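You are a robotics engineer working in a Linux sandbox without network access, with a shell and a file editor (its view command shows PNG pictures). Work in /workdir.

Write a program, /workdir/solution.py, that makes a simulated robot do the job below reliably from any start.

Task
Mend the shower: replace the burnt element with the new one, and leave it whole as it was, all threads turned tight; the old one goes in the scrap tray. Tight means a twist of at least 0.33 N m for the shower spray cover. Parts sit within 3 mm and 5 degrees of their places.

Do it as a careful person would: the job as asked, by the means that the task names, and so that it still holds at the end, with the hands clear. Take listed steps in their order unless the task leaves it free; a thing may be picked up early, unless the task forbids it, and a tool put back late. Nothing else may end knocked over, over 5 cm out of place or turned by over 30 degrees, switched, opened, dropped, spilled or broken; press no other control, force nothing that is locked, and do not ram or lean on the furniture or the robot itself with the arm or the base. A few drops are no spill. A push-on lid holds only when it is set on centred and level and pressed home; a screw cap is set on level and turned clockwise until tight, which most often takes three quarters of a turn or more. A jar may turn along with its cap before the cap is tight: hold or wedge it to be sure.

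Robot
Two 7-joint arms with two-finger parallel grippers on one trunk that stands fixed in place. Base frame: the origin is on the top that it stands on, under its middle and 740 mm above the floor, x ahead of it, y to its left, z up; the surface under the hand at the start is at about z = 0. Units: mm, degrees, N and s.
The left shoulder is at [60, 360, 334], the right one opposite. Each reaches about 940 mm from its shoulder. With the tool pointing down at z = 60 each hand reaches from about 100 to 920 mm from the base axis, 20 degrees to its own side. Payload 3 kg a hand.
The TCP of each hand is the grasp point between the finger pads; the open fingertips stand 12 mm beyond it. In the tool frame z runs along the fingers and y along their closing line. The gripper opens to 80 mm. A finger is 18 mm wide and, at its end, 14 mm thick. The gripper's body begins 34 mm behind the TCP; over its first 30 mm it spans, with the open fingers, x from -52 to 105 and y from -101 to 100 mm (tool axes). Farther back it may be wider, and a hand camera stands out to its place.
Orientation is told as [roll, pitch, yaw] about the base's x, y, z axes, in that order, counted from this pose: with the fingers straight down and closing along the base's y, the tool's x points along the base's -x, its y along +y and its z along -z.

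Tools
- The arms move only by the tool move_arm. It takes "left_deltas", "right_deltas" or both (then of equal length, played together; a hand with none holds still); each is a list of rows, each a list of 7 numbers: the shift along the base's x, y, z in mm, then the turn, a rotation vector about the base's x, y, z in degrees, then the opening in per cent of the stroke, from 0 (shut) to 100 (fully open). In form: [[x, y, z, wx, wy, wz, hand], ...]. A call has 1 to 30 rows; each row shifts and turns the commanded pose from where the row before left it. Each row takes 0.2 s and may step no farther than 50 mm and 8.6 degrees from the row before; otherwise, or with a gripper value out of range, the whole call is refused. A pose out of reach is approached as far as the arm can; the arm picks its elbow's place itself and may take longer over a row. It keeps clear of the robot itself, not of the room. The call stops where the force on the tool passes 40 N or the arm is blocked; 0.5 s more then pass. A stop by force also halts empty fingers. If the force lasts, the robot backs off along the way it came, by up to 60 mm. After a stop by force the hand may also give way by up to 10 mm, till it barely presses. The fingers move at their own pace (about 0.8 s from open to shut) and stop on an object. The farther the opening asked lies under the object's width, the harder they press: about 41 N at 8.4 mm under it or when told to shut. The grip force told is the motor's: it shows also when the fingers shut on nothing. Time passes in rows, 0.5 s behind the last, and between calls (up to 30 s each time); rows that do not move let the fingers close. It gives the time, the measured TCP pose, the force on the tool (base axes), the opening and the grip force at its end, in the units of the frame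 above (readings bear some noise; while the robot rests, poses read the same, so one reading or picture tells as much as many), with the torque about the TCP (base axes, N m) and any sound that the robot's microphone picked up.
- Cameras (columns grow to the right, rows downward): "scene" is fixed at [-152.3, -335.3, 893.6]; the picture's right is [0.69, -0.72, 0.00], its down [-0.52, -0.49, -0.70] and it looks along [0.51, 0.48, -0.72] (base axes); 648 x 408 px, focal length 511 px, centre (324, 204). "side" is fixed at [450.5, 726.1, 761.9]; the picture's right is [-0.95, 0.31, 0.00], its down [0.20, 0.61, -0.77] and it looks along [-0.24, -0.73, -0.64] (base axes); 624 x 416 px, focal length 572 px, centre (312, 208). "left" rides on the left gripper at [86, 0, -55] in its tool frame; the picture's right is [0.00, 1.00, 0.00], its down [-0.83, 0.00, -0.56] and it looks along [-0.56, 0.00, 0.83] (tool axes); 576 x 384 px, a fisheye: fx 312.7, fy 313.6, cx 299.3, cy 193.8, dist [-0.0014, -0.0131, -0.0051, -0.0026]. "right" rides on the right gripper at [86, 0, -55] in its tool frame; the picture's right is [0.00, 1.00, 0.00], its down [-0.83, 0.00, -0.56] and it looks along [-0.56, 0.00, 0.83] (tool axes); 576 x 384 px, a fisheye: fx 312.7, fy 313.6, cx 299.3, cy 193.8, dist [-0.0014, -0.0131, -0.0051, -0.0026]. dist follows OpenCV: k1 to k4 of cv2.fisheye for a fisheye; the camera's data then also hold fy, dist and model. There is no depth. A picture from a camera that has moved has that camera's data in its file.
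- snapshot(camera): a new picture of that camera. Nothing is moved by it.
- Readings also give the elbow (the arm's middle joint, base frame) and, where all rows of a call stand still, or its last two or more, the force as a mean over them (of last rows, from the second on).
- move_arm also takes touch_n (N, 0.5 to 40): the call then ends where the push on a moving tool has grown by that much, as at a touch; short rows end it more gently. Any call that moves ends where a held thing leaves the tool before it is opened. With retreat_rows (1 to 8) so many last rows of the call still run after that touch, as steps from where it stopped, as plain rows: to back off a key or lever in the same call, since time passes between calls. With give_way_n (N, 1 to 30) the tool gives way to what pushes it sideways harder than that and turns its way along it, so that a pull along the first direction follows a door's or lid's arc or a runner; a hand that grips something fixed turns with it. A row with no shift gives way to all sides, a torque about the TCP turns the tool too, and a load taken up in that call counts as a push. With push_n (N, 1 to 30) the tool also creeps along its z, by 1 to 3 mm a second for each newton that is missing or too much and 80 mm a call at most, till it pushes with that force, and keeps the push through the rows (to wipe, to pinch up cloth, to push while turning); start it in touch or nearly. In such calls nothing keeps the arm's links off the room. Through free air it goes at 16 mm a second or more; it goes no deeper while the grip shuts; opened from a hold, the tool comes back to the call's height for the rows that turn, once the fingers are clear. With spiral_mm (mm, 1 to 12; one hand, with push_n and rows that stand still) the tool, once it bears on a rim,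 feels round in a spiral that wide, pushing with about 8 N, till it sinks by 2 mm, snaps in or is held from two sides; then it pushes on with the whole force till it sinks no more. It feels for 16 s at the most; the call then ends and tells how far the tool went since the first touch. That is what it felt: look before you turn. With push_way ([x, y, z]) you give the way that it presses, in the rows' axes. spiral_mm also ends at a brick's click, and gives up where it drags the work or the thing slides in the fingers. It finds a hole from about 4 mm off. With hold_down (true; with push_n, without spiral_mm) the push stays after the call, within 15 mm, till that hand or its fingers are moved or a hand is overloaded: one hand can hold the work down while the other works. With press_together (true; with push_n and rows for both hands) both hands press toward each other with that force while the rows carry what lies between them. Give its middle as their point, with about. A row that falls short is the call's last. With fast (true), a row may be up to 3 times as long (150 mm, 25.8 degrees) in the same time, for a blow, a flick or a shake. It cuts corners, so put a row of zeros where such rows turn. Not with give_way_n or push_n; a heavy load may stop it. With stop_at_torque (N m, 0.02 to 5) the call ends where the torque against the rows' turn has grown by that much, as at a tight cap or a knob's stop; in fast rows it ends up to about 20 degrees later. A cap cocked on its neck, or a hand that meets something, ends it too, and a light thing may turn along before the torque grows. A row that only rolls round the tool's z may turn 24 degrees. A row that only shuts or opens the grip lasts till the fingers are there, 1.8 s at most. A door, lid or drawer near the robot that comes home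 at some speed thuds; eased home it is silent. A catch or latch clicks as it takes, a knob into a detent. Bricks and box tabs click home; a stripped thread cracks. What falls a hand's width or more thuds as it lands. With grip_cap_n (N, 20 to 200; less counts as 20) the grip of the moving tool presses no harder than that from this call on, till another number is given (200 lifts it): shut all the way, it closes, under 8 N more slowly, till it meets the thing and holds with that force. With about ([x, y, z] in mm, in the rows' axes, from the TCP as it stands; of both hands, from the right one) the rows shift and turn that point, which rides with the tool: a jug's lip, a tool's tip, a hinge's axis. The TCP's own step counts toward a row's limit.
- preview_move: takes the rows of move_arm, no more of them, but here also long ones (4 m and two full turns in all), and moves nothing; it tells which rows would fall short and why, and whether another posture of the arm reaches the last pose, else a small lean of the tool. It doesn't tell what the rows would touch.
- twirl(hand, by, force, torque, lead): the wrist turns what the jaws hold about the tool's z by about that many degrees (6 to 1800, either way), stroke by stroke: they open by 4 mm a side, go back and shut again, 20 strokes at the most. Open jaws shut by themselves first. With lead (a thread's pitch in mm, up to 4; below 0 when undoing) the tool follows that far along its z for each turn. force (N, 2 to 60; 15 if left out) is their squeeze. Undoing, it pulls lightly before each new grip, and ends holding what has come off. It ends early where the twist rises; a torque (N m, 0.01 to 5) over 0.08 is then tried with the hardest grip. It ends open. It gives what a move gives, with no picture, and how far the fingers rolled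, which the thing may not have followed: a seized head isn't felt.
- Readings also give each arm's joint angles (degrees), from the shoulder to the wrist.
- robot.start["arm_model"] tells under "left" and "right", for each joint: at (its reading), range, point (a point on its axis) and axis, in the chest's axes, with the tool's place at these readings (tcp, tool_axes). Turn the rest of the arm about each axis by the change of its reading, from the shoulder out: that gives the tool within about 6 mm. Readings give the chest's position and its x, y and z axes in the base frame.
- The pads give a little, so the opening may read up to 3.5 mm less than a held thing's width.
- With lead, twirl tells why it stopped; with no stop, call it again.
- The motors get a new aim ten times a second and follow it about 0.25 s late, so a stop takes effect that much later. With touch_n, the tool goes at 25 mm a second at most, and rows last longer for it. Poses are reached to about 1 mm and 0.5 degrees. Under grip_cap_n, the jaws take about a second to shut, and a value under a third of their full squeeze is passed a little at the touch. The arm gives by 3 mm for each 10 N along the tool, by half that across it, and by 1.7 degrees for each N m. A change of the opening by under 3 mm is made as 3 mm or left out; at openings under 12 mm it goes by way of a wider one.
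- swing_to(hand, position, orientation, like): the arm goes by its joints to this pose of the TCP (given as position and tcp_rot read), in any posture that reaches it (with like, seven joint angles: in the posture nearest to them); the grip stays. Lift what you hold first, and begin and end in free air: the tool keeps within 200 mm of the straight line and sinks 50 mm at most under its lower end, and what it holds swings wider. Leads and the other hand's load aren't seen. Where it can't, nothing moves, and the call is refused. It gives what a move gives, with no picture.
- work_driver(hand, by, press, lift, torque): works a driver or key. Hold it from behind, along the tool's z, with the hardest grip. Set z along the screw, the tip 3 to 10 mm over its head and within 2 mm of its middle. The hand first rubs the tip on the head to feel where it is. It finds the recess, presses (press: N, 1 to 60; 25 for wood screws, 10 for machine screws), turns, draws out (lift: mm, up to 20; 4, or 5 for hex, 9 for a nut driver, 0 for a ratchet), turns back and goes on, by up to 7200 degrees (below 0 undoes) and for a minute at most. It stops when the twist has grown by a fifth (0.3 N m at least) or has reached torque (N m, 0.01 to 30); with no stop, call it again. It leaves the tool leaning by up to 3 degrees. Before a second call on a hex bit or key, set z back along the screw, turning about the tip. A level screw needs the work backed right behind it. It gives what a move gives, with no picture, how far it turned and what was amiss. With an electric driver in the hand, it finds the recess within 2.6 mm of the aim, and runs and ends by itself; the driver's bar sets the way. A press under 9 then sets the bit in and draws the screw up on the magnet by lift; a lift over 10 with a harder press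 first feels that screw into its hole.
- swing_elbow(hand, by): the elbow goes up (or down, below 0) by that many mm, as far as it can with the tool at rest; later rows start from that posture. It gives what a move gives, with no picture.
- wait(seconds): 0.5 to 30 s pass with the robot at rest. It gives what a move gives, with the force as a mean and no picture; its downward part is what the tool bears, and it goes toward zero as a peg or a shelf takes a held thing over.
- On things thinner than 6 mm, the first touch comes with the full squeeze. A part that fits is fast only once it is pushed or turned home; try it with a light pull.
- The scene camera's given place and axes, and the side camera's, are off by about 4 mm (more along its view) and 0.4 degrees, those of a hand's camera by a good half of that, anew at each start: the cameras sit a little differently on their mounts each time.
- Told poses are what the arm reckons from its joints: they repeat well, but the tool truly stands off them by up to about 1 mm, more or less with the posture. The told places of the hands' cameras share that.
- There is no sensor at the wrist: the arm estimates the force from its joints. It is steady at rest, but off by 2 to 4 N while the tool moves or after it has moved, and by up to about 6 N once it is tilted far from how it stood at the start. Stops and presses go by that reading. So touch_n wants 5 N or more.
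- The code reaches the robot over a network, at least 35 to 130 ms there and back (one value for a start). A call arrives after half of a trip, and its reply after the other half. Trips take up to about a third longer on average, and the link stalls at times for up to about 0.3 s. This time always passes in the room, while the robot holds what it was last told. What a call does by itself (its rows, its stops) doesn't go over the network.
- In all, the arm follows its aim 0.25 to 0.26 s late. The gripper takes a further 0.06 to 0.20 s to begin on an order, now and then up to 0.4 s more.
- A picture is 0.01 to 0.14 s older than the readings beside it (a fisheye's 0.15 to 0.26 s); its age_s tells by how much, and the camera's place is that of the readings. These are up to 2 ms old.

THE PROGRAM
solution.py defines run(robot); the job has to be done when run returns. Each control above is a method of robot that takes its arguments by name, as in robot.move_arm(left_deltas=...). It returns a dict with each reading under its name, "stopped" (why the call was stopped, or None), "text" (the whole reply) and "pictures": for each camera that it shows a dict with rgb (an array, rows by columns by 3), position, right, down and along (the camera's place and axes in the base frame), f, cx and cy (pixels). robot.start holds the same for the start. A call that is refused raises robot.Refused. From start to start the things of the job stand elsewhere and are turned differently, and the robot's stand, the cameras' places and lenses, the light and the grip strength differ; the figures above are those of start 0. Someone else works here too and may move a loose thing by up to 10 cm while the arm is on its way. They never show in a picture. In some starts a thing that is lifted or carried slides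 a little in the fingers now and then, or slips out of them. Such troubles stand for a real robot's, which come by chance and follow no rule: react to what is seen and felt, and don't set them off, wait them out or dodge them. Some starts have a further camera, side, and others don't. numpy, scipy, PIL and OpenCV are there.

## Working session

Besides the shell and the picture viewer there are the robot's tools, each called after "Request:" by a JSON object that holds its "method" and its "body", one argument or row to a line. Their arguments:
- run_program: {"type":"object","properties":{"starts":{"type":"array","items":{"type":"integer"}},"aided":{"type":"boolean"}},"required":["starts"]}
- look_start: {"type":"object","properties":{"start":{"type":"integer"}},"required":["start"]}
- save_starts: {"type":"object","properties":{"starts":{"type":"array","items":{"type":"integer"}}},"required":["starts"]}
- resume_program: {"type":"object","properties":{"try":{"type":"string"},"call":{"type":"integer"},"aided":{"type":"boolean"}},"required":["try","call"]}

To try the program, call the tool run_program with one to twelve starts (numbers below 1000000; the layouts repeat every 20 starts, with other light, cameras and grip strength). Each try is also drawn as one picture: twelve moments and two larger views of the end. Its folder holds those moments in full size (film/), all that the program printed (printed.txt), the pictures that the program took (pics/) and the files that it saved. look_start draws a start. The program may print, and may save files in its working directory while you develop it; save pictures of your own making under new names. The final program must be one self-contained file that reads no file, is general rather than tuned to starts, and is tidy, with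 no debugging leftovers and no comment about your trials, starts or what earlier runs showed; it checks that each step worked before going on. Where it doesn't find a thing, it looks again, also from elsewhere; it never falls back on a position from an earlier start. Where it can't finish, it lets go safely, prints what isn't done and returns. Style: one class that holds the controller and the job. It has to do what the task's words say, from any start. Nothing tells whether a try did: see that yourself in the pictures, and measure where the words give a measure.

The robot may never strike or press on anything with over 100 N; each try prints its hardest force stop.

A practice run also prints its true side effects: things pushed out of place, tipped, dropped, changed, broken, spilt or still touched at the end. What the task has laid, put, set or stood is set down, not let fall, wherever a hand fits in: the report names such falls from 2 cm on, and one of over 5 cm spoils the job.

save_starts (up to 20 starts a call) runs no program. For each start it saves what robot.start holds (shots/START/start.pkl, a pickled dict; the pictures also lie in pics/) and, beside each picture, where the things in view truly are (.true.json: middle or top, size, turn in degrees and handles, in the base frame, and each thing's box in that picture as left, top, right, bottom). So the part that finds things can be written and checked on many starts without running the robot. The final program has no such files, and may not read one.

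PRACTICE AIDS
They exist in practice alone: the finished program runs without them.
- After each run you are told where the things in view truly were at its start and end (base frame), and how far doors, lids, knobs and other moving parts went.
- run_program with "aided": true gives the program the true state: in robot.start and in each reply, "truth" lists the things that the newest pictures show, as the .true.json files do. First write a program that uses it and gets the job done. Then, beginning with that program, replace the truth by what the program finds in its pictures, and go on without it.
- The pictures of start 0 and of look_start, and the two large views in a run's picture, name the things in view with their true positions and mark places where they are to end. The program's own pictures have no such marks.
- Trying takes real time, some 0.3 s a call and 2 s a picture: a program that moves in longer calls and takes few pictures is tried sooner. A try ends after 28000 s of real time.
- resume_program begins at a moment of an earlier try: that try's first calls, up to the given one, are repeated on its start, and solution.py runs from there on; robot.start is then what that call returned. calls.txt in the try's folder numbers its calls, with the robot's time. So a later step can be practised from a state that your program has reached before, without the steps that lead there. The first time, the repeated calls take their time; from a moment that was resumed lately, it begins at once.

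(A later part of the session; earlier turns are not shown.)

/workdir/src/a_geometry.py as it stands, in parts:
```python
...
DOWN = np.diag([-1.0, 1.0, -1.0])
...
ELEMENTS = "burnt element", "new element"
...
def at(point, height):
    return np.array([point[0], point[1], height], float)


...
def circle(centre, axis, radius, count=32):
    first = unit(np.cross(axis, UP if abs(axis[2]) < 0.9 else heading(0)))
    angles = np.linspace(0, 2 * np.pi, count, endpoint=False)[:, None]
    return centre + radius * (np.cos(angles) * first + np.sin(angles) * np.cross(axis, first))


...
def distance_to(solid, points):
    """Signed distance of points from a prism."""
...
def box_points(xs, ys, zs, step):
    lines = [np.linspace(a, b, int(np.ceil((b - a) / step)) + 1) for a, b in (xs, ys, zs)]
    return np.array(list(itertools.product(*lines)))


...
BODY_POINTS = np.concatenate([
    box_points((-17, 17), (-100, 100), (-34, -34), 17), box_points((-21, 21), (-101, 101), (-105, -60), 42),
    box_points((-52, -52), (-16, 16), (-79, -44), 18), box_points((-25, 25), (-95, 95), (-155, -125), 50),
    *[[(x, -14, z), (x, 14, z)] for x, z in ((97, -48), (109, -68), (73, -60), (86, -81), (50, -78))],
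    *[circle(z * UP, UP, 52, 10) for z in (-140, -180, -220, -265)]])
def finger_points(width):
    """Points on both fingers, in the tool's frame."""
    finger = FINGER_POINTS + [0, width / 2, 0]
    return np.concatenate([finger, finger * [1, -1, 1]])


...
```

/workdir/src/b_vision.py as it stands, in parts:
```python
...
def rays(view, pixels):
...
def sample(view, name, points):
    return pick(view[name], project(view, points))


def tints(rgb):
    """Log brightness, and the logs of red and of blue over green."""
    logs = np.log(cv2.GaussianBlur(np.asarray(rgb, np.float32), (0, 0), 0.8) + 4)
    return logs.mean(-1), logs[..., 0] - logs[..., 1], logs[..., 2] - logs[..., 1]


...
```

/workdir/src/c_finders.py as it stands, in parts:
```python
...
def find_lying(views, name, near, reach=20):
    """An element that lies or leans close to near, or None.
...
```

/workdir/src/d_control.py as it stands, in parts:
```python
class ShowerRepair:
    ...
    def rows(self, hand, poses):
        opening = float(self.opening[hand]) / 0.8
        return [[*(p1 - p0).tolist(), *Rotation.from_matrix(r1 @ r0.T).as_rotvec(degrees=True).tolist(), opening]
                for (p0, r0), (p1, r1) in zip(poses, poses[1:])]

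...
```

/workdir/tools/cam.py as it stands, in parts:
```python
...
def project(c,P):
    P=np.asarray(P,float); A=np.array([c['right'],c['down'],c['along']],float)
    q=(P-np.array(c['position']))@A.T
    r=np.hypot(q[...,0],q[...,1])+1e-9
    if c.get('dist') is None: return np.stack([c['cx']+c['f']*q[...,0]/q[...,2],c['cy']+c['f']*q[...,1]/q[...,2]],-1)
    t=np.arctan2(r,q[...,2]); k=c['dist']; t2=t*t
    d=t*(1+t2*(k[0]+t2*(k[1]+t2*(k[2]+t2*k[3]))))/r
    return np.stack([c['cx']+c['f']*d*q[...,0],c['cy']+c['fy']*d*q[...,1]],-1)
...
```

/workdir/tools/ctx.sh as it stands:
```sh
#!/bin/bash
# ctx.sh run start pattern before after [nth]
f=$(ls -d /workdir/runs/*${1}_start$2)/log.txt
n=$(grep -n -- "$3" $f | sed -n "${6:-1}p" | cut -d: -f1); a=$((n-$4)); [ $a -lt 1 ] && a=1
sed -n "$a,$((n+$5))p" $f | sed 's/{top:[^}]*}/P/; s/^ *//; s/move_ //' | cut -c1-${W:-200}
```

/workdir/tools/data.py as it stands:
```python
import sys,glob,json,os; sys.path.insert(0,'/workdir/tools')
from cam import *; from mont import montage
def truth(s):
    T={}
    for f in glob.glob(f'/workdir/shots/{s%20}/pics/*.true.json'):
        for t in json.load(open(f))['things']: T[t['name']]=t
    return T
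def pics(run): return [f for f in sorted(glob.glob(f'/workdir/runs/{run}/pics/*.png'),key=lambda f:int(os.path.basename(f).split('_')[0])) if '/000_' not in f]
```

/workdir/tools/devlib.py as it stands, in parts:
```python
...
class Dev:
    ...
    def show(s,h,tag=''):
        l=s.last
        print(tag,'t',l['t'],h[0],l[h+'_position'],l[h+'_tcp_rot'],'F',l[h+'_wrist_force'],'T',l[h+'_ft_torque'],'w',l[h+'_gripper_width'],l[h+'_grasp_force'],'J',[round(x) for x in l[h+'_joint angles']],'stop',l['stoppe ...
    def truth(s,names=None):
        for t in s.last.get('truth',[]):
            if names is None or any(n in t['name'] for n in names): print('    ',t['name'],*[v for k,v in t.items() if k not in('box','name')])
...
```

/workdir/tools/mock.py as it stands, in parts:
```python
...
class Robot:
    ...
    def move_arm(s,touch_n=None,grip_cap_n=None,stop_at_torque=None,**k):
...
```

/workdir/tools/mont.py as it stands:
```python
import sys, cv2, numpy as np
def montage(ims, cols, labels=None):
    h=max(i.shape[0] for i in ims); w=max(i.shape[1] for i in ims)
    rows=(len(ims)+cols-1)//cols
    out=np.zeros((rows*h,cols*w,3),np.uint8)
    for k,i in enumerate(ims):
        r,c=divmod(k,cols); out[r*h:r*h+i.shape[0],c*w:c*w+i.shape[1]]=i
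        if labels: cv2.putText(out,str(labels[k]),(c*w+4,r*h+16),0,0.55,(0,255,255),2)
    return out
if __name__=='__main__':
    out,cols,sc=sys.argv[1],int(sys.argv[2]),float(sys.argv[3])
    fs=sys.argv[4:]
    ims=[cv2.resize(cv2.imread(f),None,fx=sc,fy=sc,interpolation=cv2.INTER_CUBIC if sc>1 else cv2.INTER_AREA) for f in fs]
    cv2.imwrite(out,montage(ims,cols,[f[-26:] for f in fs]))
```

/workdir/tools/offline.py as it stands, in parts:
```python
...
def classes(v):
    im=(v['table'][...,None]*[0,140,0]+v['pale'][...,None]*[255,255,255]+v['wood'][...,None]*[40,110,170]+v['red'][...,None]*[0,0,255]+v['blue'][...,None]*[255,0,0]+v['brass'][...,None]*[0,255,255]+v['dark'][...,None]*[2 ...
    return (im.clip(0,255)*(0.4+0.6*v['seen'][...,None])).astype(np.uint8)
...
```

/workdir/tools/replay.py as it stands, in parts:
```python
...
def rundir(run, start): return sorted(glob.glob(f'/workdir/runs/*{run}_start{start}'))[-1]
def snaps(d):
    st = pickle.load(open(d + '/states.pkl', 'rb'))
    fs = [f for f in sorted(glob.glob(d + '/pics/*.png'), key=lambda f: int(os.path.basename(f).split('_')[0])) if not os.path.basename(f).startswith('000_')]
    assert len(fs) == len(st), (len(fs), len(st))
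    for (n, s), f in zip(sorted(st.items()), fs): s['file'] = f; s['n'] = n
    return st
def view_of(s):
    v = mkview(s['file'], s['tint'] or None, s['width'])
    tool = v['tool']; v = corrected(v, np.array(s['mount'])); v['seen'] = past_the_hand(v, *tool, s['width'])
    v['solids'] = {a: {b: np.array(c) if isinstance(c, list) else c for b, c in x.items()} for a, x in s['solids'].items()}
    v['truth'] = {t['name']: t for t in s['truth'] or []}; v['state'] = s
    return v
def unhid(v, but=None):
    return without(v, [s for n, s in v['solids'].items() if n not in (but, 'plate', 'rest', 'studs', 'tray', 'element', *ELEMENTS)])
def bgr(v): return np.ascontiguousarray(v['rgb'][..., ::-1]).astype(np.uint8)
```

View /workdir/v/show.png

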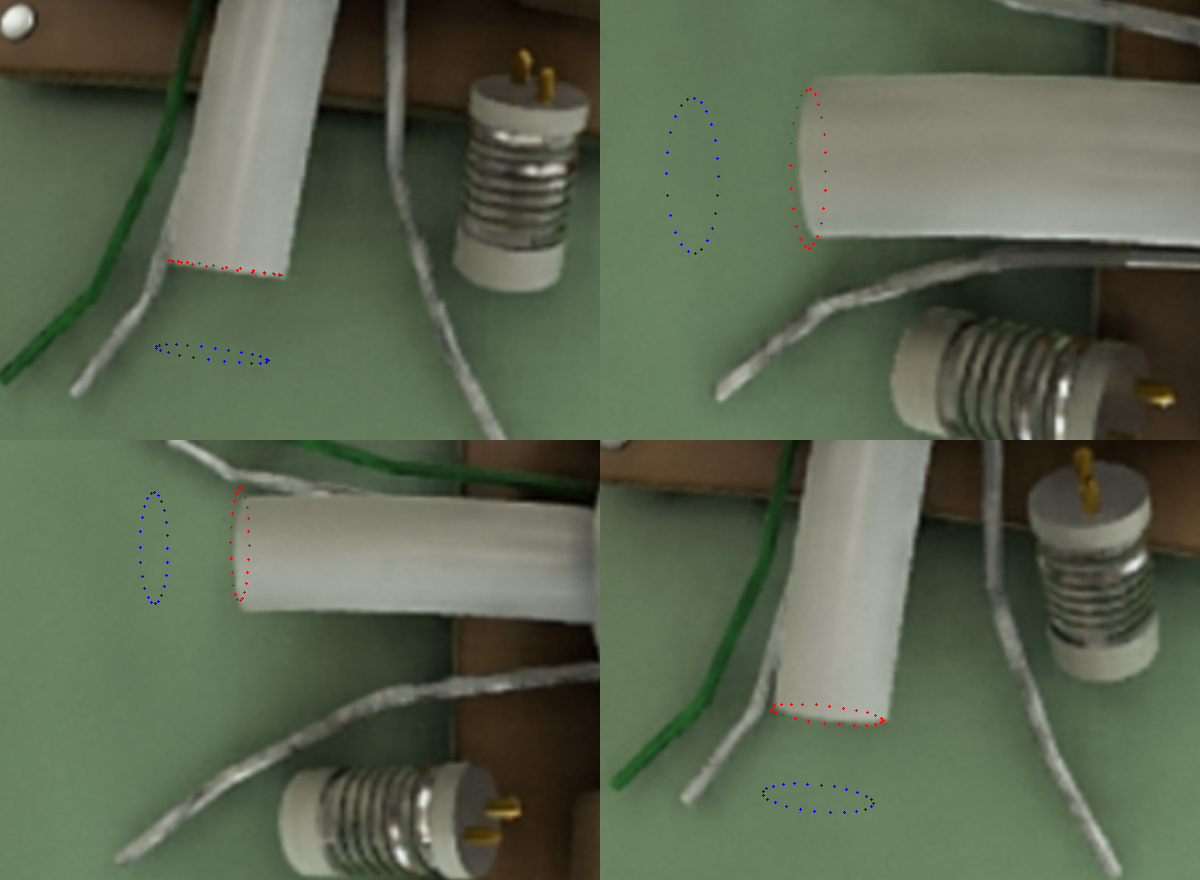

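```bash
cd /workdir && cat tools/offline.py; cat > /tmp/t4.py <<'E'
exec(open('/workdir/tools/replay.py').read())
st=snaps(rundir('029','57')); v=view_of(st[262]); S=v['solids']
dense=np.concatenate([box_points((-17,17),(-100,100),(-34,-34),3),box_points((-19,19),(-100,100),(-60,-40),3),box_points((-21,21),(-101,101),(-105,-60),4)])
for p,e,w in (([378.8,-150.1,24.6],[-5.4,43.8,2.0],33),([359.9,-147.9,32.3],[-12.8,49.5,22.4],33),([363.6,-148.5,27.8],[-12.5,44.8,21.9],34),([355.0,-149.2,36.2],[-23.2,45.2,6.8],33),([365.0,-149.4,25.6],[-12.7,44.4,18.7],32.4)):
    R=Rotation.from_euler('xyz',e,degrees=True).as_matrix()@DOWN
    out=[]
    for nm,P in (('sparse',BODY_POINTS),('dense',dense),('fing',finger_points(w))):
        Q=p+P@R.T; d={k:distance_to(s,Q) for k,s in S.items() if k not in ELEMENTS}; d['floor']=Q[:,2]
        k=min(d,key=lambda k:d[k].min()); out.append(f'{nm} {k} {d[k].min():.1f} {P[d[k].argmin()].round()}')
    print(' | '.join(out))
E
python3 /tmp/t4.py; grep -n -A14 "#254 snap\|#262 snap" runs/029_start57/log.txt | grep outline | sed 's/^[0-9]*- *//' 
```

```text
import sys; sys.path.insert(0,'/workdir/tools')
from data import *
import data
exec(open('/workdir/src/a_geometry.py').read()); exec(open('/workdir/src/b_vision.py').read())
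np.set_printoptions(precision=2,suppress=True,linewidth=200)
MOUNT=np.array([[0,1,0],[-0.8284,0,-0.5602],[-0.5602,0,0.8284]])
def mkview(f,tint=None,width=0):
    c=load(f)
    if tint is None:
        _,r,b=tints(c['rgb']); tint=(np.median(r[60:300,40:540]),np.median(b[60:300,40:540]))
    v=dict(origin=np.array(c['position']),axes=np.array([c['right'],c['down'],c['along']]),focal=np.array([c['f'],c['fy']]),centre=np.array([c['cx'],c['cy']])-0.5,dist=c['dist'],rgb=c['rgb'],tint=tint,**materials(c['rgb'],tint))
    ax=v['axes'].T@MOUNT; v['tool']=(v['origin']-ax@CAMERA,ax)
    v['seen']=past_the_hand(v,*v['tool'],width); v['hand']=f.split('_')[-1][:-4]
    return v
def classes(v):
    im=(v['table'][...,None]*[0,140,0]+v['pale'][...,None]*[255,255,255]+v['wood'][...,None]*[40,110,170]+v['red'][...,None]*[0,0,255]+v['blue'][...,None]*[255,0,0]+v['brass'][...,None]*[0,255,255]+v['dark'][...,None]*[255,0,255])
    return (im.clip(0,255)*(0.4+0.6*v['seen'][...,None])).astype(np.uint8)
exec(open('/workdir/src/c_finders.py').read())
ROBOT=[column((0,0),48,900),column((45,360),105,600),column((45,-360),105,600)]
sparse pipe 14.8 [ 17. -33. -34.] | dense pipe 14.2 [ 17. -37. -34.] | fing pipe 4.7 [  9. -30.  12.]
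sparse floor 18.3 [-52.  16. -44.] | dense pipe 19.5 [ 17. -46. -34.] | fing pipe 5.2 [  9. -30.  12.]
sparse pipe 18.2 [ 17. -50. -34.] | dense pipe 17.7 [ 17. -46. -34.] | fing pipe 3.9 [  9. -30.  12.]
sparse pipe 17.8 [  0. -50. -34.] | dense pipe 15.7 [  8. -49. -34.] | fing pipe 4.6 [  9. -30.  12.]
sparse pipe 16.8 [ 17. -50. -34.] | dense pipe 16.0 [ 17. -46. -34.] | fing pipe 3.7 [  9. -29.  12.]
outline ([353.1 -153.2 11.8 3.4 -0.84], 0.30)
outline ([353.2 -153.0 18.3 0.93 -21.8], 0.39)
outline ([352.5 -153.4 14.6 1.68 9.2], 0.27)
outline ([355.3 -153.4 21.5 3.1 -36.9], 0.26)
outline ([353.3 -153.4 12.3 3.8 -2.3], 0.31)
outline ([354.4 -153.3 12.6 180.4 -3.0], 0.32)
outline ([354.6 -153.4 12.8 180.2 -3.6], 0.32)
outline ([356.5 -153.6 19.7 181.4 27.7], 0.30)
outline ([354.5 -153.4 12.7 180.2 -3.5], 0.32)
outline ([355.3 -153.3 20.7 182.3 32.7], 0.31)
outline ([352.6 -152.2 14.5 1.36 -8.8], 0.34)
outline ([353.4 -152.1 17.7 -0.20 -19.7], 0.35)
outline ([353.1 -152.4 17.1 0.20 17.3], 0.34)
outline ([355.2 -152.5 21.3 1.48 -35.7], 0.26)
outline ([352.4 -151.0 22.5 2.4 43.8], 0.19)
outline ([354.4 -152.5 12.2 179.5 -2.1], 0.29)
outline ([354.3 -152.5 12.0 179.7 -1.31], 0.29)
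outline ([356.6 -152.4 19.0 179.5 25.2], 0.25)
outline ([354.3 -152.4 12.1 179.7 -1.65], 0.29)
outline ([354.7 -151.7 23.1 185.1 50.8], 0.27)
```

```bash
cd /workdir && cat > /tmp/t5.py <<'E'
exec(open('/workdir/tools/replay.py').read())
st=snaps(rundir('029','57'))
ims=[]
for n in (289,258,254,293):
    v=view_of(st[n]); k=4; im=cv2.resize(bgr(v),None,fx=k,fy=k,interpolation=cv2.INTER_CUBIC)
    c=(project(v,np.array([365,-185,25.]))).astype(int); y0=max(c[1]-70,0); x0=max(c[0]-90,0)
    im=im[y0*k:(y0+150)*k,x0*k:(x0+180)*k].copy()
    for x in range((x0//20+1)*20,x0+180,20): cv2.line(im,((x-x0)*k,0),((x-x0)*k,12),(0,255,255),1); cv2.putText(im,str(x),((x-x0)*k-12,26),0,0.4,(0,255,255),1)
    for y in range((y0//20+1)*20,y0+150,20): cv2.line(im,(0,(y-y0)*k),(12,(y-y0)*k),(0,255,255),1); cv2.putText(im,str(y),(14,(y-y0)*k+4),0,0.4,(0,255,255),1)
    print(n,x0,y0); ims.append(im)
cv2.imwrite('/workdir/v/show.png',montage(ims,2,['']*4))
E
python3 /tmp/t5.py
```

```text
289 150 65
258 190 1
254 184 3
293 190 2
```

View /workdir/v/show.png

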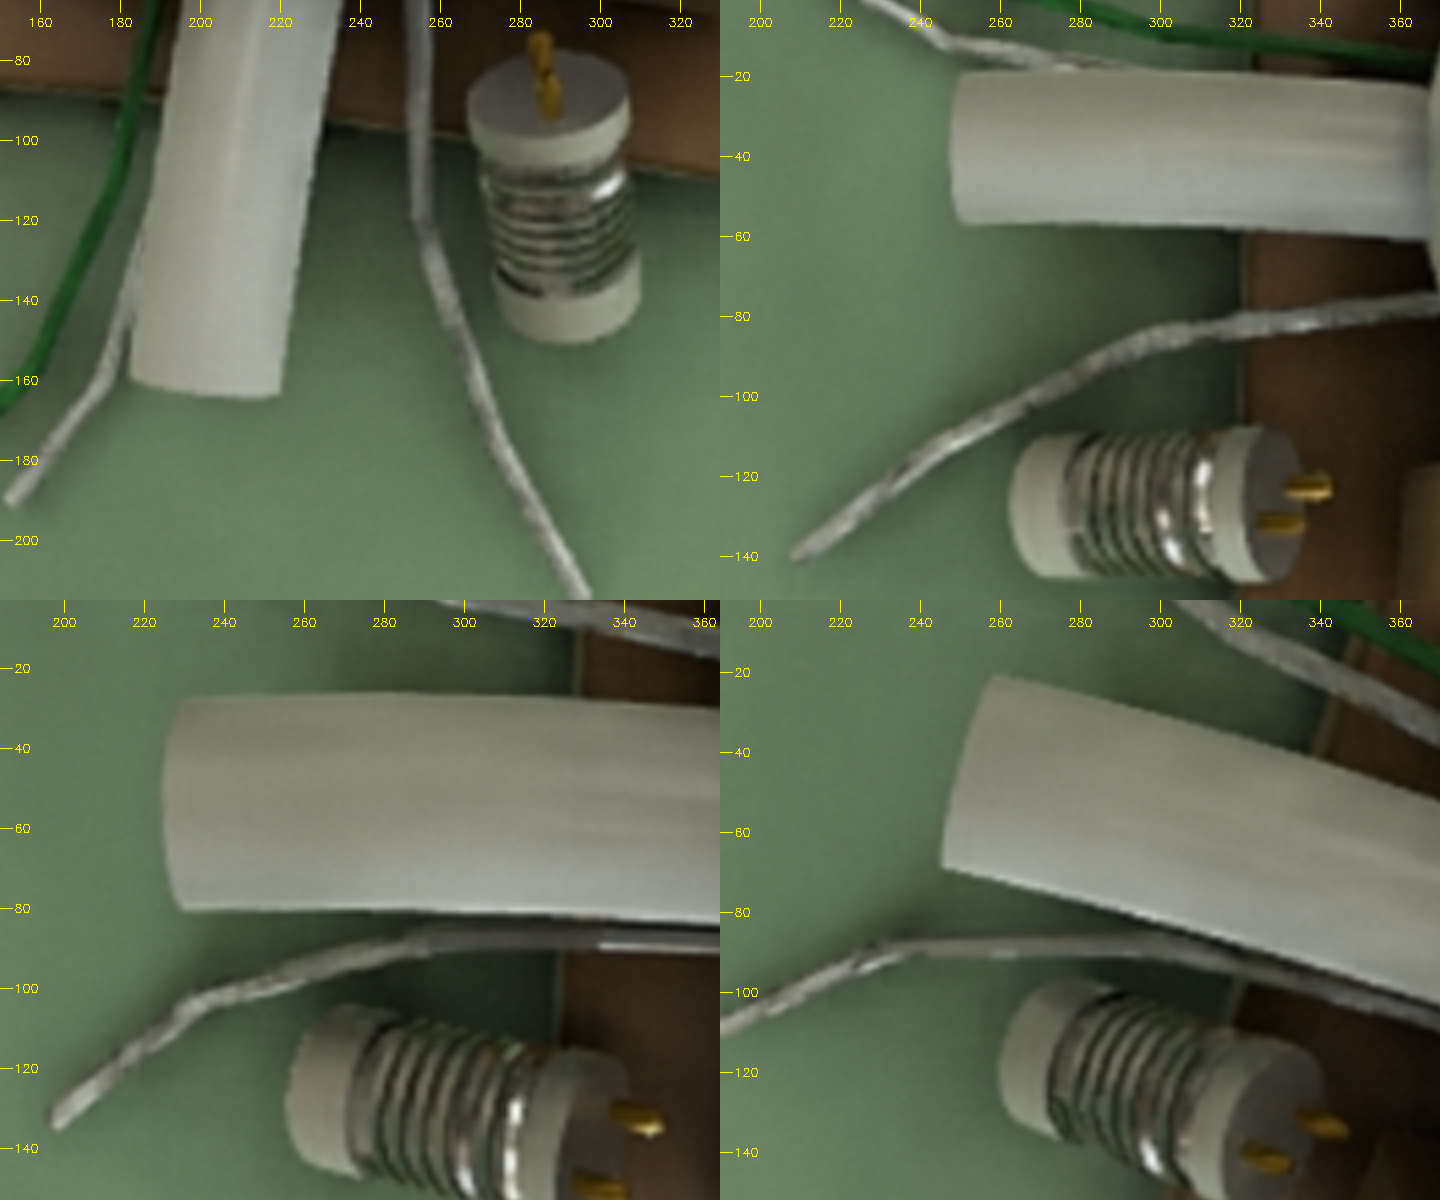

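```bash
cd /workdir && cat > /tmp/t6.py <<'E'
exec(open('/workdir/tools/replay.py').read())
st=snaps(rundir('029','57')); V={n:view_of(st[n]) for n in (289,258,254,293)}
def tri(obs):
    A=np.zeros((3,3)); b=np.zeros(3)
    for n,p in obs.items():
        d=rays(V[n],np.array(p,float)); M=np.eye(3)-np.outer(d,d); A+=M; b+=M@V[n]['origin']
    return np.linalg.solve(A,b)
b1=tri({289:(255,122),258:(297,85),254:(291,88),293:(303,88)}); b2=tri({289:(274,178),258:(241,114),254:(230,105),293:(234,89)}); e=tri({258:(208,140),254:(197,134)})
print(b1,b2,e)
# a point on the first stretch: intersect ray of 289 with plane of 258's line
for px in ((255,70),(254,95)):
    d=rays(V[289],np.array(px,float)); o=V[289]['origin']; n=np.cross(rays(V[258],np.array((297,85.))),rays(V[258],np.array((368,77.))))
    a=o+d*((V[258]['origin']-o)@n)/(d@n); print(a)
W=np.concatenate([np.linspace(p,q,40) for p,q in ((a+(a-b1)*2,b1),(b1,b2),(b2,e))])
F=np.concatenate([box_points((-9,9),(0,14),(-5,12),1),box_points((-10,10),(8,26),(-30,-20),2)])
for p,e_,w in (([378.8,-150.1,24.6],[-5.4,43.8,2.0],33),([359.9,-147.9,32.3],[-12.8,49.5,22.4],33),([363.6,-148.5,27.8],[-12.5,44.8,21.9],34),([355.0,-149.2,36.2],[-23.2,45.2,6.8],33),([365.0,-149.4,25.6],[-12.7,44.4,18.7],32.4)):
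    R=Rotation.from_euler('xyz',e_,degrees=True).as_matrix()@DOWN
    P=(F+[0,w/2,0])*[1,-1,1]; Q=p+P@R.T; D=np.linalg.norm(Q[:,None]-W,axis=-1); i,j=np.unravel_index(D.argmin(),D.shape); print(round(D.min(),1),P[i],W[j],'floor',min(Q[:,2].min(),(p+(P*[1,-1,1])@R.T)[:,2].min()).round(1))
E
python3 /tmp/t6.py
```

```text
[ 354.99 -178.02   23.19] [ 391.09 -161.18    2.93] [ 414.53 -142.42    3.3 ]
[ 339.7  -167.63  118.72]
[ 349.3  -162.74  143.8 ]
1.0 [ -9.  -16.5  12. ] [ 378.13 -167.23   10.2 ] floor 7.7
5.4 [  9.  -21.5  12. ] [ 354.55 -176.84   32.46] floor 13.5
3.2 [ -9. -20.  12.] [ 372.58 -169.82   13.32] floor 8.4
0.4 [  7.  -24.5   9. ] [ 354.11 -175.67   41.74] floor 13.6
0.9 [ -9.  -19.2  12. ] [ 372.58 -169.82   13.32] floor 6.2
```

```bash
cd /workdir && cat > /tmp/t7.py <<'E'
exec(open('/workdir/tools/replay.py').read())
ims=[];labs=[]
for s in (40,45,46,54,55,56):
    st=snaps(rundir('029',str(s))); T=truth(s); ax=at(T['shower spray cover']['centre'],0)
    W=[np.array([[45,17,45],[80,22,23],[116,39,3],[140,58,3]],float)]
    W.append(W[0]*[1,-1,1])
    c=[]
    for n,x in st.items():
        if 'calibrate' in x['stack'] or 'socket_yaw' in x['stack'] or 'survey' in x['stack'] or 'locate_element' in x['stack'] or 'locate_tray' in x['stack']:
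            v=view_of(x); P=ax+np.concatenate(W+[[[140,-80,3]]])[[1,2,3,5,6,7,8]]
            if sample(v,'seen',P).min()>0.9 and v['origin'][0]>ax[0]-30: c.append((np.linalg.norm(v['origin']-ax-[100,0,10]),n,v))
    for _,n,v in sorted(c,key=lambda a:a[0])[:2]:
        k=3; im=cv2.resize(bgr(v),None,fx=k,fy=k,interpolation=cv2.INTER_CUBIC)
        for w in W:
            for p in project(v,ax+w): cv2.circle(im,tuple(((p+.5)*k).astype(int)),3,(0,0,255),-1)
        c=(project(v,ax+[100,-10,10])*k).astype(int); y0=max(c[1]-200,0); x0=max(c[0]-240,0)
        o=np.zeros((400,480,3),np.uint8); cr=im[y0:y0+400,x0:x0+480]; o[:cr.shape[0],:cr.shape[1]]=cr
        ims.append(o); labs.append(f'{s} {n} {x0/3:.0f},{y0/3:.0f}')
cv2.imwrite('/workdir/v/show.png',montage(ims[:9],3,labs[:9]))
E
python3 /tmp/t7.py
```

```text
(no output)
```

View /workdir/v/show.png

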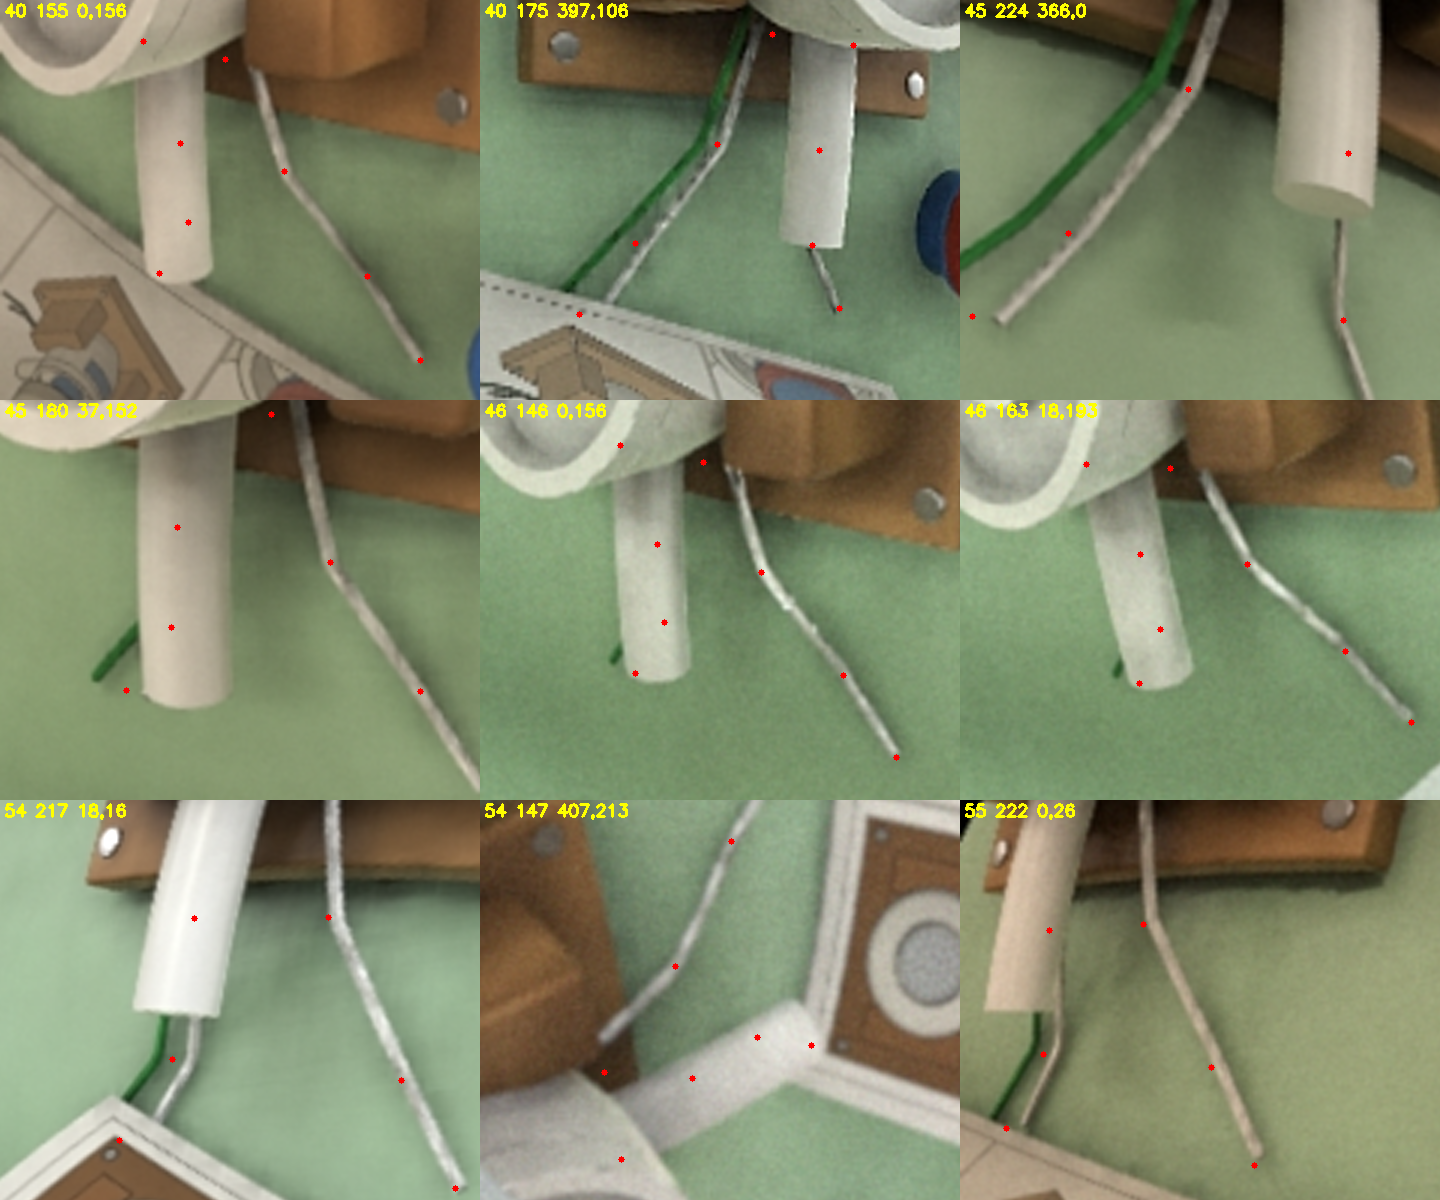

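```bash
cd /workdir && grep -l "left the tool" runs/*/log.txt; W=260 tools/ctx.sh 027 11 "left the tool" 12 2; cat > /tmp/t8.py <<'E'
exec(open('/workdir/tools/replay.py').read())
ims=[];labs=[]
for s in (40,42,45,46,47,50,52,53,54,55,56,57):
    st=snaps(rundir('029',str(s)))
    for n,x in st.items():
        if 'scrapped' in x['stack']:
            v=view_of(x); t=v['truth'].get('burnt element'); c=np.array(t['centre'])
            f=find_lying([unhid(v)],'dark',at(c,15.5),reach=60)
            print(s,n,c,t['tilt'],f and (f[0].round(1),f[1].round(2),round(f[2],2)))
            p=project(v,c).astype(int); sl=np.s_[max(p[1]-50,0):p[1]+50,max(p[0]-50,0):p[0]+50]
            ims+= [cv2.resize(bgr(v)[sl],(200,200)),cv2.resize(classes(v)[sl],(200,200))]; labs+=[str(s),'']
            break
cv2.imwrite('/workdir/v/show.png',montage(ims,6,labs))
E
python3 /tmp/t8.py
```

```text
runs/027_start11/log.txt
runs/029_start40/log.txt
#74 r n3 grip_cap_n=40 t111 [274.9,0.2,151.8] [0.0,-0.2,-38.4] F[-0.77,-0.73,0.0] w56.4 g33.3 J[29,-2,30,153,2,29,96] 
grip -> True
roll(right, 283.10, 1.57)
#75 r n13  t114 [275.2,-0.2,153.0] [0.0,0.0,-115.1] F[0.1,0.8,-0.2] w56.3 g33.2 J[38,-2,21,153,2,30,-187] 
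roll -> 283.10
stroke -> 6.30
#76 r n2  t115 [275.2,-0.2,157.9] [0.0,0.0,-115.2] F[0.4,0.8,-1.0] w56.3 g32.9 J[38,-3,21,153,2,30,-187] 
lift_off(cover)
hold_from_above(cover)
grip(right, 57, 40)
#77 r n3 grip_cap_n=40 t116 [275.2,-0.2,157.9] [0.0,0.0,-115.2] F[0.45,0.67,-1.01] w56.3 g33.0 J[38,-3,21,153,2,30,-187] 
grip -> True
#78 r n11  t118 [275.3,0.3,192.2] [0.2,-0.1,-115.3] F[-0.5,0.8,0.8] w19.6 g0.0 J[39,-9,21,152,5,37,-189] {'stopped': 'stopped in row 7 (right hand): the held thing left the tool; the commanded pose is now the measured one','stopped in row 7 (right hand)': 'the
held shower spray cover [275.0, 0.0, 127.0] t0
!! RuntimeError: the cover slipped out of the right hand
40 155 [247. 153.  16.] 90 None
42 157 [274. 181.  16.] 90 None
45 170 [265.  78.  16.] 90 (array([267.4,  78.8,  15.5]), array([-0.96, -0.26,  0.  ]), np.float32(0.86))
46 163 [265. 313.  16.] 90 (array([266.1, 315. ,  15.5]), array([-0.34, -0.94, -0.  ]), np.float32(0.86))
47 170 [264. 184.  16.] 90 (array([267.2, 186.1,  17. ]), array([-0.93, -0.36,  0.07]), np.float32(0.65))
50 163 [218. 248.  16.] 90 None
52 261 [166. 199.  16.] 90 (array([170.1, 200.2,  18.3]), array([-0.97, -0.18,  0.14]), np.float32(0.79))
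53 168 [264. 307.  16.] 90 (array([265. , 308.9,  18.2]), array([-0.4 , -0.9 ,  0.13]), np.float32(0.66))
54 164 [213. 136.  16.] 90 None
55 163 [264. 139.  16.] 90 (array([264.2, 140. ,  27.4]), array([-0.55, -0.21, -0.81]), np.float32(0.31))
56 165 [264. 188.  16.] 90 None
57 223 [266.  20.  15.] 90 (array([261.4,  23.7,  15.6]), array([ 0.85, -0.53,  0.  ]), np.float32(0.95))
```

View /workdir/v/show.png

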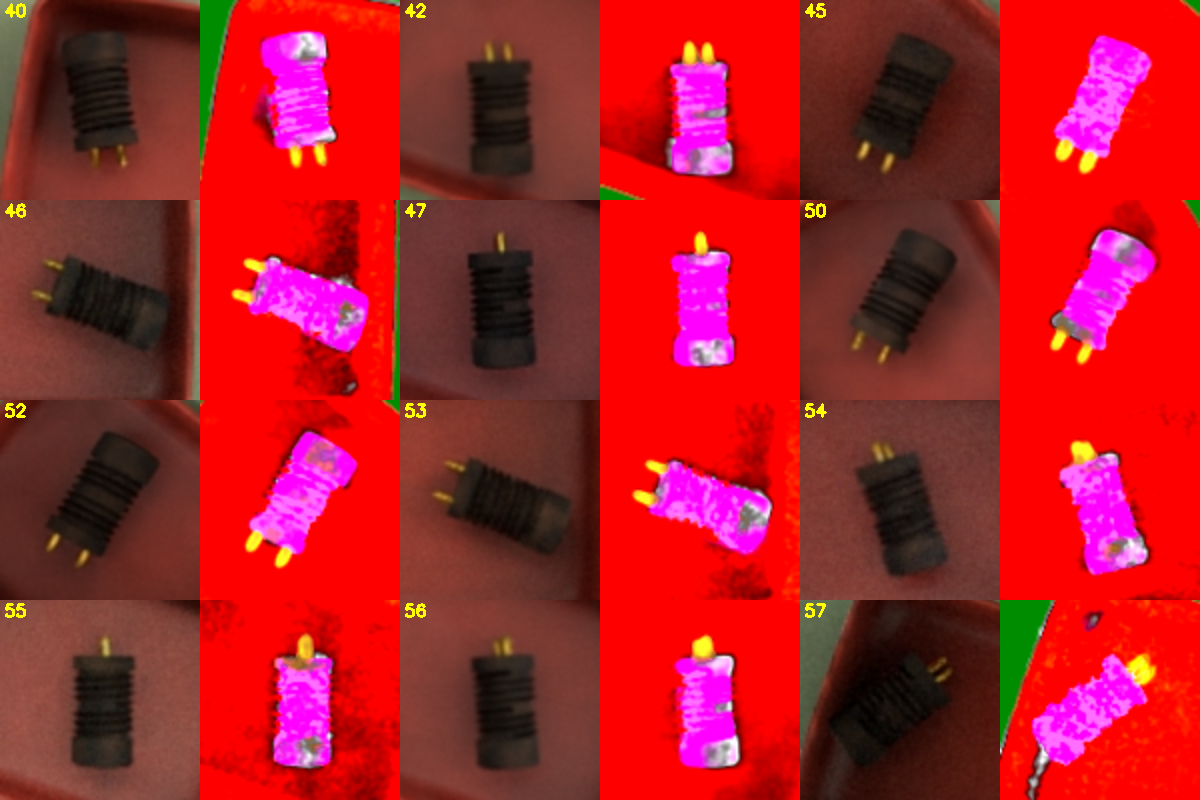

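```bash
cd /workdir && cat > /tmp/t9.py <<'E'
exec(open('/workdir/tools/replay.py').read())
for s in (40,42,45,46,47,50,52,53,54,55,56,57):
    st=snaps(rundir('029',str(s)))
    for n,x in st.items():
        if 'scrapped' in x['stack']:
            v=view_of(x); t=v['truth'].get('burnt element'); c=np.array(t['centre'])
            L,R,B=tints(v['rgb']); R=R-v['tint'][0]; B=B-v['tint'][1]; D=np.median(L)-L
            p=project(v,c); yy,xx=np.mgrid[:384,:576]; r=np.hypot(xx-p[0],yy-p[1])
            el=ndimage.binary_erosion((r<40)&(v['red']<0.3)&(v['brass']<0.1)&(D>0.4),iterations=2)
            tr=(r<70)&ndimage.binary_erosion(v['red']>0.5,iterations=3); tb=ndimage.binary_erosion((v['table']>0.9)&(v['seen']>0.9),iterations=3)&(r<200); wd=ndimage.binary_erosion((v['wood']>0.6)&(v['seen']>0.9),iterations=3)&(r<250)
            f=lambda m:' '.join(f'{a}[{np.percentile(A[m],3):.2f},{np.percentile(A[m],97):.2f}]' for a,A in (('D',D),('R',R),('B',B))) if m.any() else '-'
            print(s,'el',f(el),'| tray',f(tr),'| tab',f(tb)[:14],'| wood',f(wd))
            break
E
python3 /tmp/t9.py
```

```text
40 el D[1.02,2.04] R[0.25,0.48] B[-0.03,0.17] | tray D[0.46,2.04] R[0.82,1.50] B[-0.19,0.14] | tab D[-0.23,0.41]  | wood D[0.21,0.86] R[0.41,0.49] B[-0.25,-0.12]
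42 el D[1.07,1.89] R[0.27,0.49] B[-0.01,0.15] | tray D[0.40,1.14] R[0.69,1.26] B[-0.03,0.17] | tab D[-0.21,0.25]  | wood D[0.22,0.92] R[0.40,0.48] B[-0.29,-0.11]
45 el D[1.34,2.22] R[0.26,0.46] B[-0.08,0.13] | tray D[0.83,1.60] R[0.82,1.24] B[-0.10,0.13] | tab D[-0.16,0.41]  | wood D[0.24,1.21] R[0.38,0.48] B[-0.34,-0.06]
46 el D[1.05,2.08] R[0.23,0.48] B[-0.03,0.18] | tray D[0.48,1.97] R[0.69,1.36] B[-0.15,0.16] | tab D[-0.17,0.24]  | wood D[0.15,0.92] R[0.37,0.47] B[-0.28,-0.10]
47 el D[1.07,2.16] R[0.26,0.46] B[0.03,0.19] | tray D[0.49,1.56] R[0.77,1.32] B[-0.00,0.17] | tab D[-0.22,0.27]  | wood D[0.17,0.91] R[0.41,0.48] B[-0.25,-0.09]
50 el D[1.05,1.98] R[0.27,0.46] B[-0.00,0.17] | tray D[0.60,1.48] R[0.74,1.26] B[-0.05,0.17] | tab D[-0.17,0.49]  | wood D[0.24,0.99] R[0.38,0.47] B[-0.26,-0.04]
52 el D[1.16,2.10] R[0.31,0.48] B[-0.07,0.12] | tray D[0.57,1.33] R[0.73,1.30] B[-0.10,0.16] | tab D[-0.39,0.69]  | wood D[0.13,1.36] R[0.39,0.50] B[-0.39,-0.06]
53 el D[1.02,2.14] R[0.26,0.49] B[-0.04,0.15] | tray D[0.50,1.84] R[0.70,1.38] B[-0.18,0.17] | tab D[-0.24,0.27]  | wood D[0.16,0.92] R[0.40,0.47] B[-0.27,-0.10]
54 el D[1.07,2.05] R[0.27,0.47] B[-0.04,0.16] | tray D[0.61,1.65] R[0.73,1.28] B[-0.05,0.12] | tab D[-0.19,0.34]  | wood D[0.28,0.94] R[0.41,0.48] B[-0.27,-0.13]
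55 el D[1.02,1.94] R[0.24,0.44] B[-0.05,0.14] | tray D[0.38,1.64] R[0.69,1.29] B[-0.12,0.15] | tab D[-0.18,0.18]  | wood D[0.11,0.94] R[0.36,0.47] B[-0.34,-0.08]
56 el D[1.04,2.15] R[0.28,0.49] B[-0.01,0.16] | tray D[0.55,1.58] R[0.70,1.32] B[-0.09,0.17] | tab D[-0.20,0.38]  | wood D[0.24,0.82] R[0.42,0.48] B[-0.25,-0.12]
57 el D[1.42,2.54] R[0.28,0.51] B[-0.09,0.17] | tray D[0.95,2.26] R[0.95,1.46] B[-0.21,0.11] | tab D[-0.19,0.37]  | wood D[0.19,1.08] R[0.39,0.51] B[-0.34,-0.07]
```

```bash
cd /workdir && sed -n '133,138p' runs/029_start52/calls.txt | cut -c1-150; sed -n '143,146p' runs/029_start40/calls.txt | cut -c1-150; cat > solution.py <<'E'
def run(robot):
    def mv(rows, **k):
        r = robot.move_arm(right_deltas=rows, **k)
        T = [(t['name'], t['centre'], t['tilt']) for t in r.get('truth') or [] if 'chamber' in t['name']]
        print(rows[-1], r['right_position'], r['right_gripper_width'], r.get('right_mean force', r['right_wrist_force']), r['stopped'], T)
        return r
    z = [0]*6
    for k in range(4):
        r = mv([z + [0]]*3, grip_cap_n=20)
        if r['right_gripper_width'] < 10:
            print('free after', k); return
        d = 46.8 - r['right_position'][2]
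        mv([[0, 0, d/6, 0, 0, 0, 0]]*6 + [z + [0]]*2)
        mv([z + [100]]*2)
        if k == 1:
            mv([[0, 0, -2, 0, 0, 0, 100]] + [z + [100]]*2)
        if k == 2:
            mv([[0, 0, 0, 0, 0, 20, 100], [0, 0, 0, 0, 0, -20, 100], z + [100]])
        if k == 3:
            mv([[0, 0, 0, 0, 6, 0, 100], [0, 0, 0, 0, -6, 0, 100], z + [100]])
        mv([[0, 0, 10, 0, 0, 0, 100]]*3)
    mv([z + [0]]*3, grip_cap_n=20)
E
```

```text
133 206.9 s move_arm
134 208.3 s move_arm
135 209.6 s move_arm
136 209.8 s preview_move
137 210.7 s move_arm
138 211.9 s move_arm
143 205.8 s preview_move
144 207.9 s move_arm
145 209.2 s move_arm
146 210.6 s move_arm
```

Request:
{"method": "resume_program", "body": {
  "try": "029_start52",
  "call": 135,
  "aided": true
}}

```text
start 52: the program ran to its end; ended at 246 s after 20 calls; force stops 1, the hardest at 40 N; side effects: pe chamber is still touched; picture: runs/030_start52/film.png
truly, at the start (base frame, mm): new element middle [56.0, -147.0, 12.0], turned -57.0 degrees; shower spray cover middle [175.0, 0.0, 121.0], turned -90.0 degrees; scrap top [160.0, 185.0, 4.0], turned -90.0 degrees; electric shower leaflet middle [514.0, -91.0, 133.0], turned -98.0 degrees
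truly, at the end (base frame, mm): red shower seal middle [400.0, -538.0, 58.0], turned 170.0 degrees; shower strainer middle [341.0, 100.0, 6.0], turned -103.0 degrees; blue heating chamber middle [400.0, -540.0, 58.0], turned 170.0 degrees; shower spray cover middle [480.0, -480.0, 34.0], turned 76.0 degrees; burnt element middle [175.0, 0.0, 110.0], turned -90.0 degrees; scrap top [160.0, 185.0, 4.0], turned -90.0 degrees
[0, 0, 0, 0, 0, 0, 0] [401.1, -540.1, 75.6] 43.7 [-0.64, 1.15, 0.25] None []
[0, 0, 0, 0, 0, 0, 0] [401.2, -539.8, 47.4] 43.7 [0.7, 0.79, 2.24] None []
[0, 0, 0, 0, 0, 0, 100] [401.2, -539.8, 47.3] 79.7 [0.69, 1.01, 1.98] None []
[0, 0, 10, 0, 0, 0, 100] [400.4, -539.9, 77.5] 79.7 [0.0, -0.4, -0.9] None []
[0, 0, 0, 0, 0, 0, 0] [400.7, -540.0, 76.9] 43.7 [0.07, -0.36, -0.73] None []
[0, 0, 0, 0, 0, 0, 0] [401.0, -540.2, 47.4] 43.7 [-0.25, -0.38, 1.59] None []
[0, 0, 0, 0, 0, 0, 100] [401.0, -540.2, 47.2] 79.7 [-0.33, -0.25, 1.37] None []
[0, 0, 0, 0, 0, 0, 100] [401.1, -540.2, 47.0] 79.7 [-0.08, 0.13, 4.1] None []
[0, 0, 10, 0, 0, 0, 100] [400.6, -540.0, 75.3] 79.7 [-0.7, -1.4, -1.5] None []
[0, 0, 0, 0, 0, 0, 0] [400.6, -540.0, 75.3] 43.7 [-0.19, -1.12, -0.46] None []
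[0, 0, 0, 0, 0, 0, 0] [401.0, -539.2, 46.8] 43.7 [-0.56, 1.0, 9.89] stopped in row 8 (right hand): the force on the tool passed its limit at 40 N (the readings are from after the stop); the commanded pose is now the measured one []
[0, 0, 0, 0, 0, 0, 100] [400.9, -539.2, 46.9] 79.7 [-0.28, -0.07, 0.44] None []
[0, 0, 0, 0, 0, 0, 100] [400.7, -539.1, 46.8] 79.7 [1.5, -0.3, 1.0] None []
[0, 0, 10, 0, 0, 0, 100] [400.4, -539.5, 77.1] 79.7 [0.7, -0.9, 0.0] None []
[0, 0, 0, 0, 0, 0, 0] [400.5, -539.5, 76.5] 43.7 [0.79, -0.85, 0.06] None []
[0, 0, 0, 0, 0, 0, 0] [400.5, -539.5, 47.1] 43.7 [0.28, -0.04, 0.95] None []
[0, 0, 0, 0, 0, 0, 100] [400.5, -539.5, 47.0] 79.7 [0.09, 0.07, 0.68] None []
[0, 0, 0, 0, 0, 0, 100] [400.6, -539.3, 46.9] 79.7 [1.5, -0.8, -0.3] None []
[0, 0, 10, 0, 0, 0, 100] [400.6, -539.0, 76.4] 79.7 [-0.5, -1.0, -0.4] None []
[0, 0, 0, 0, 0, 0, 0] [400.7, -539.1, 76.4] 43.8 [-0.25, -0.75, 0.27] None []
```

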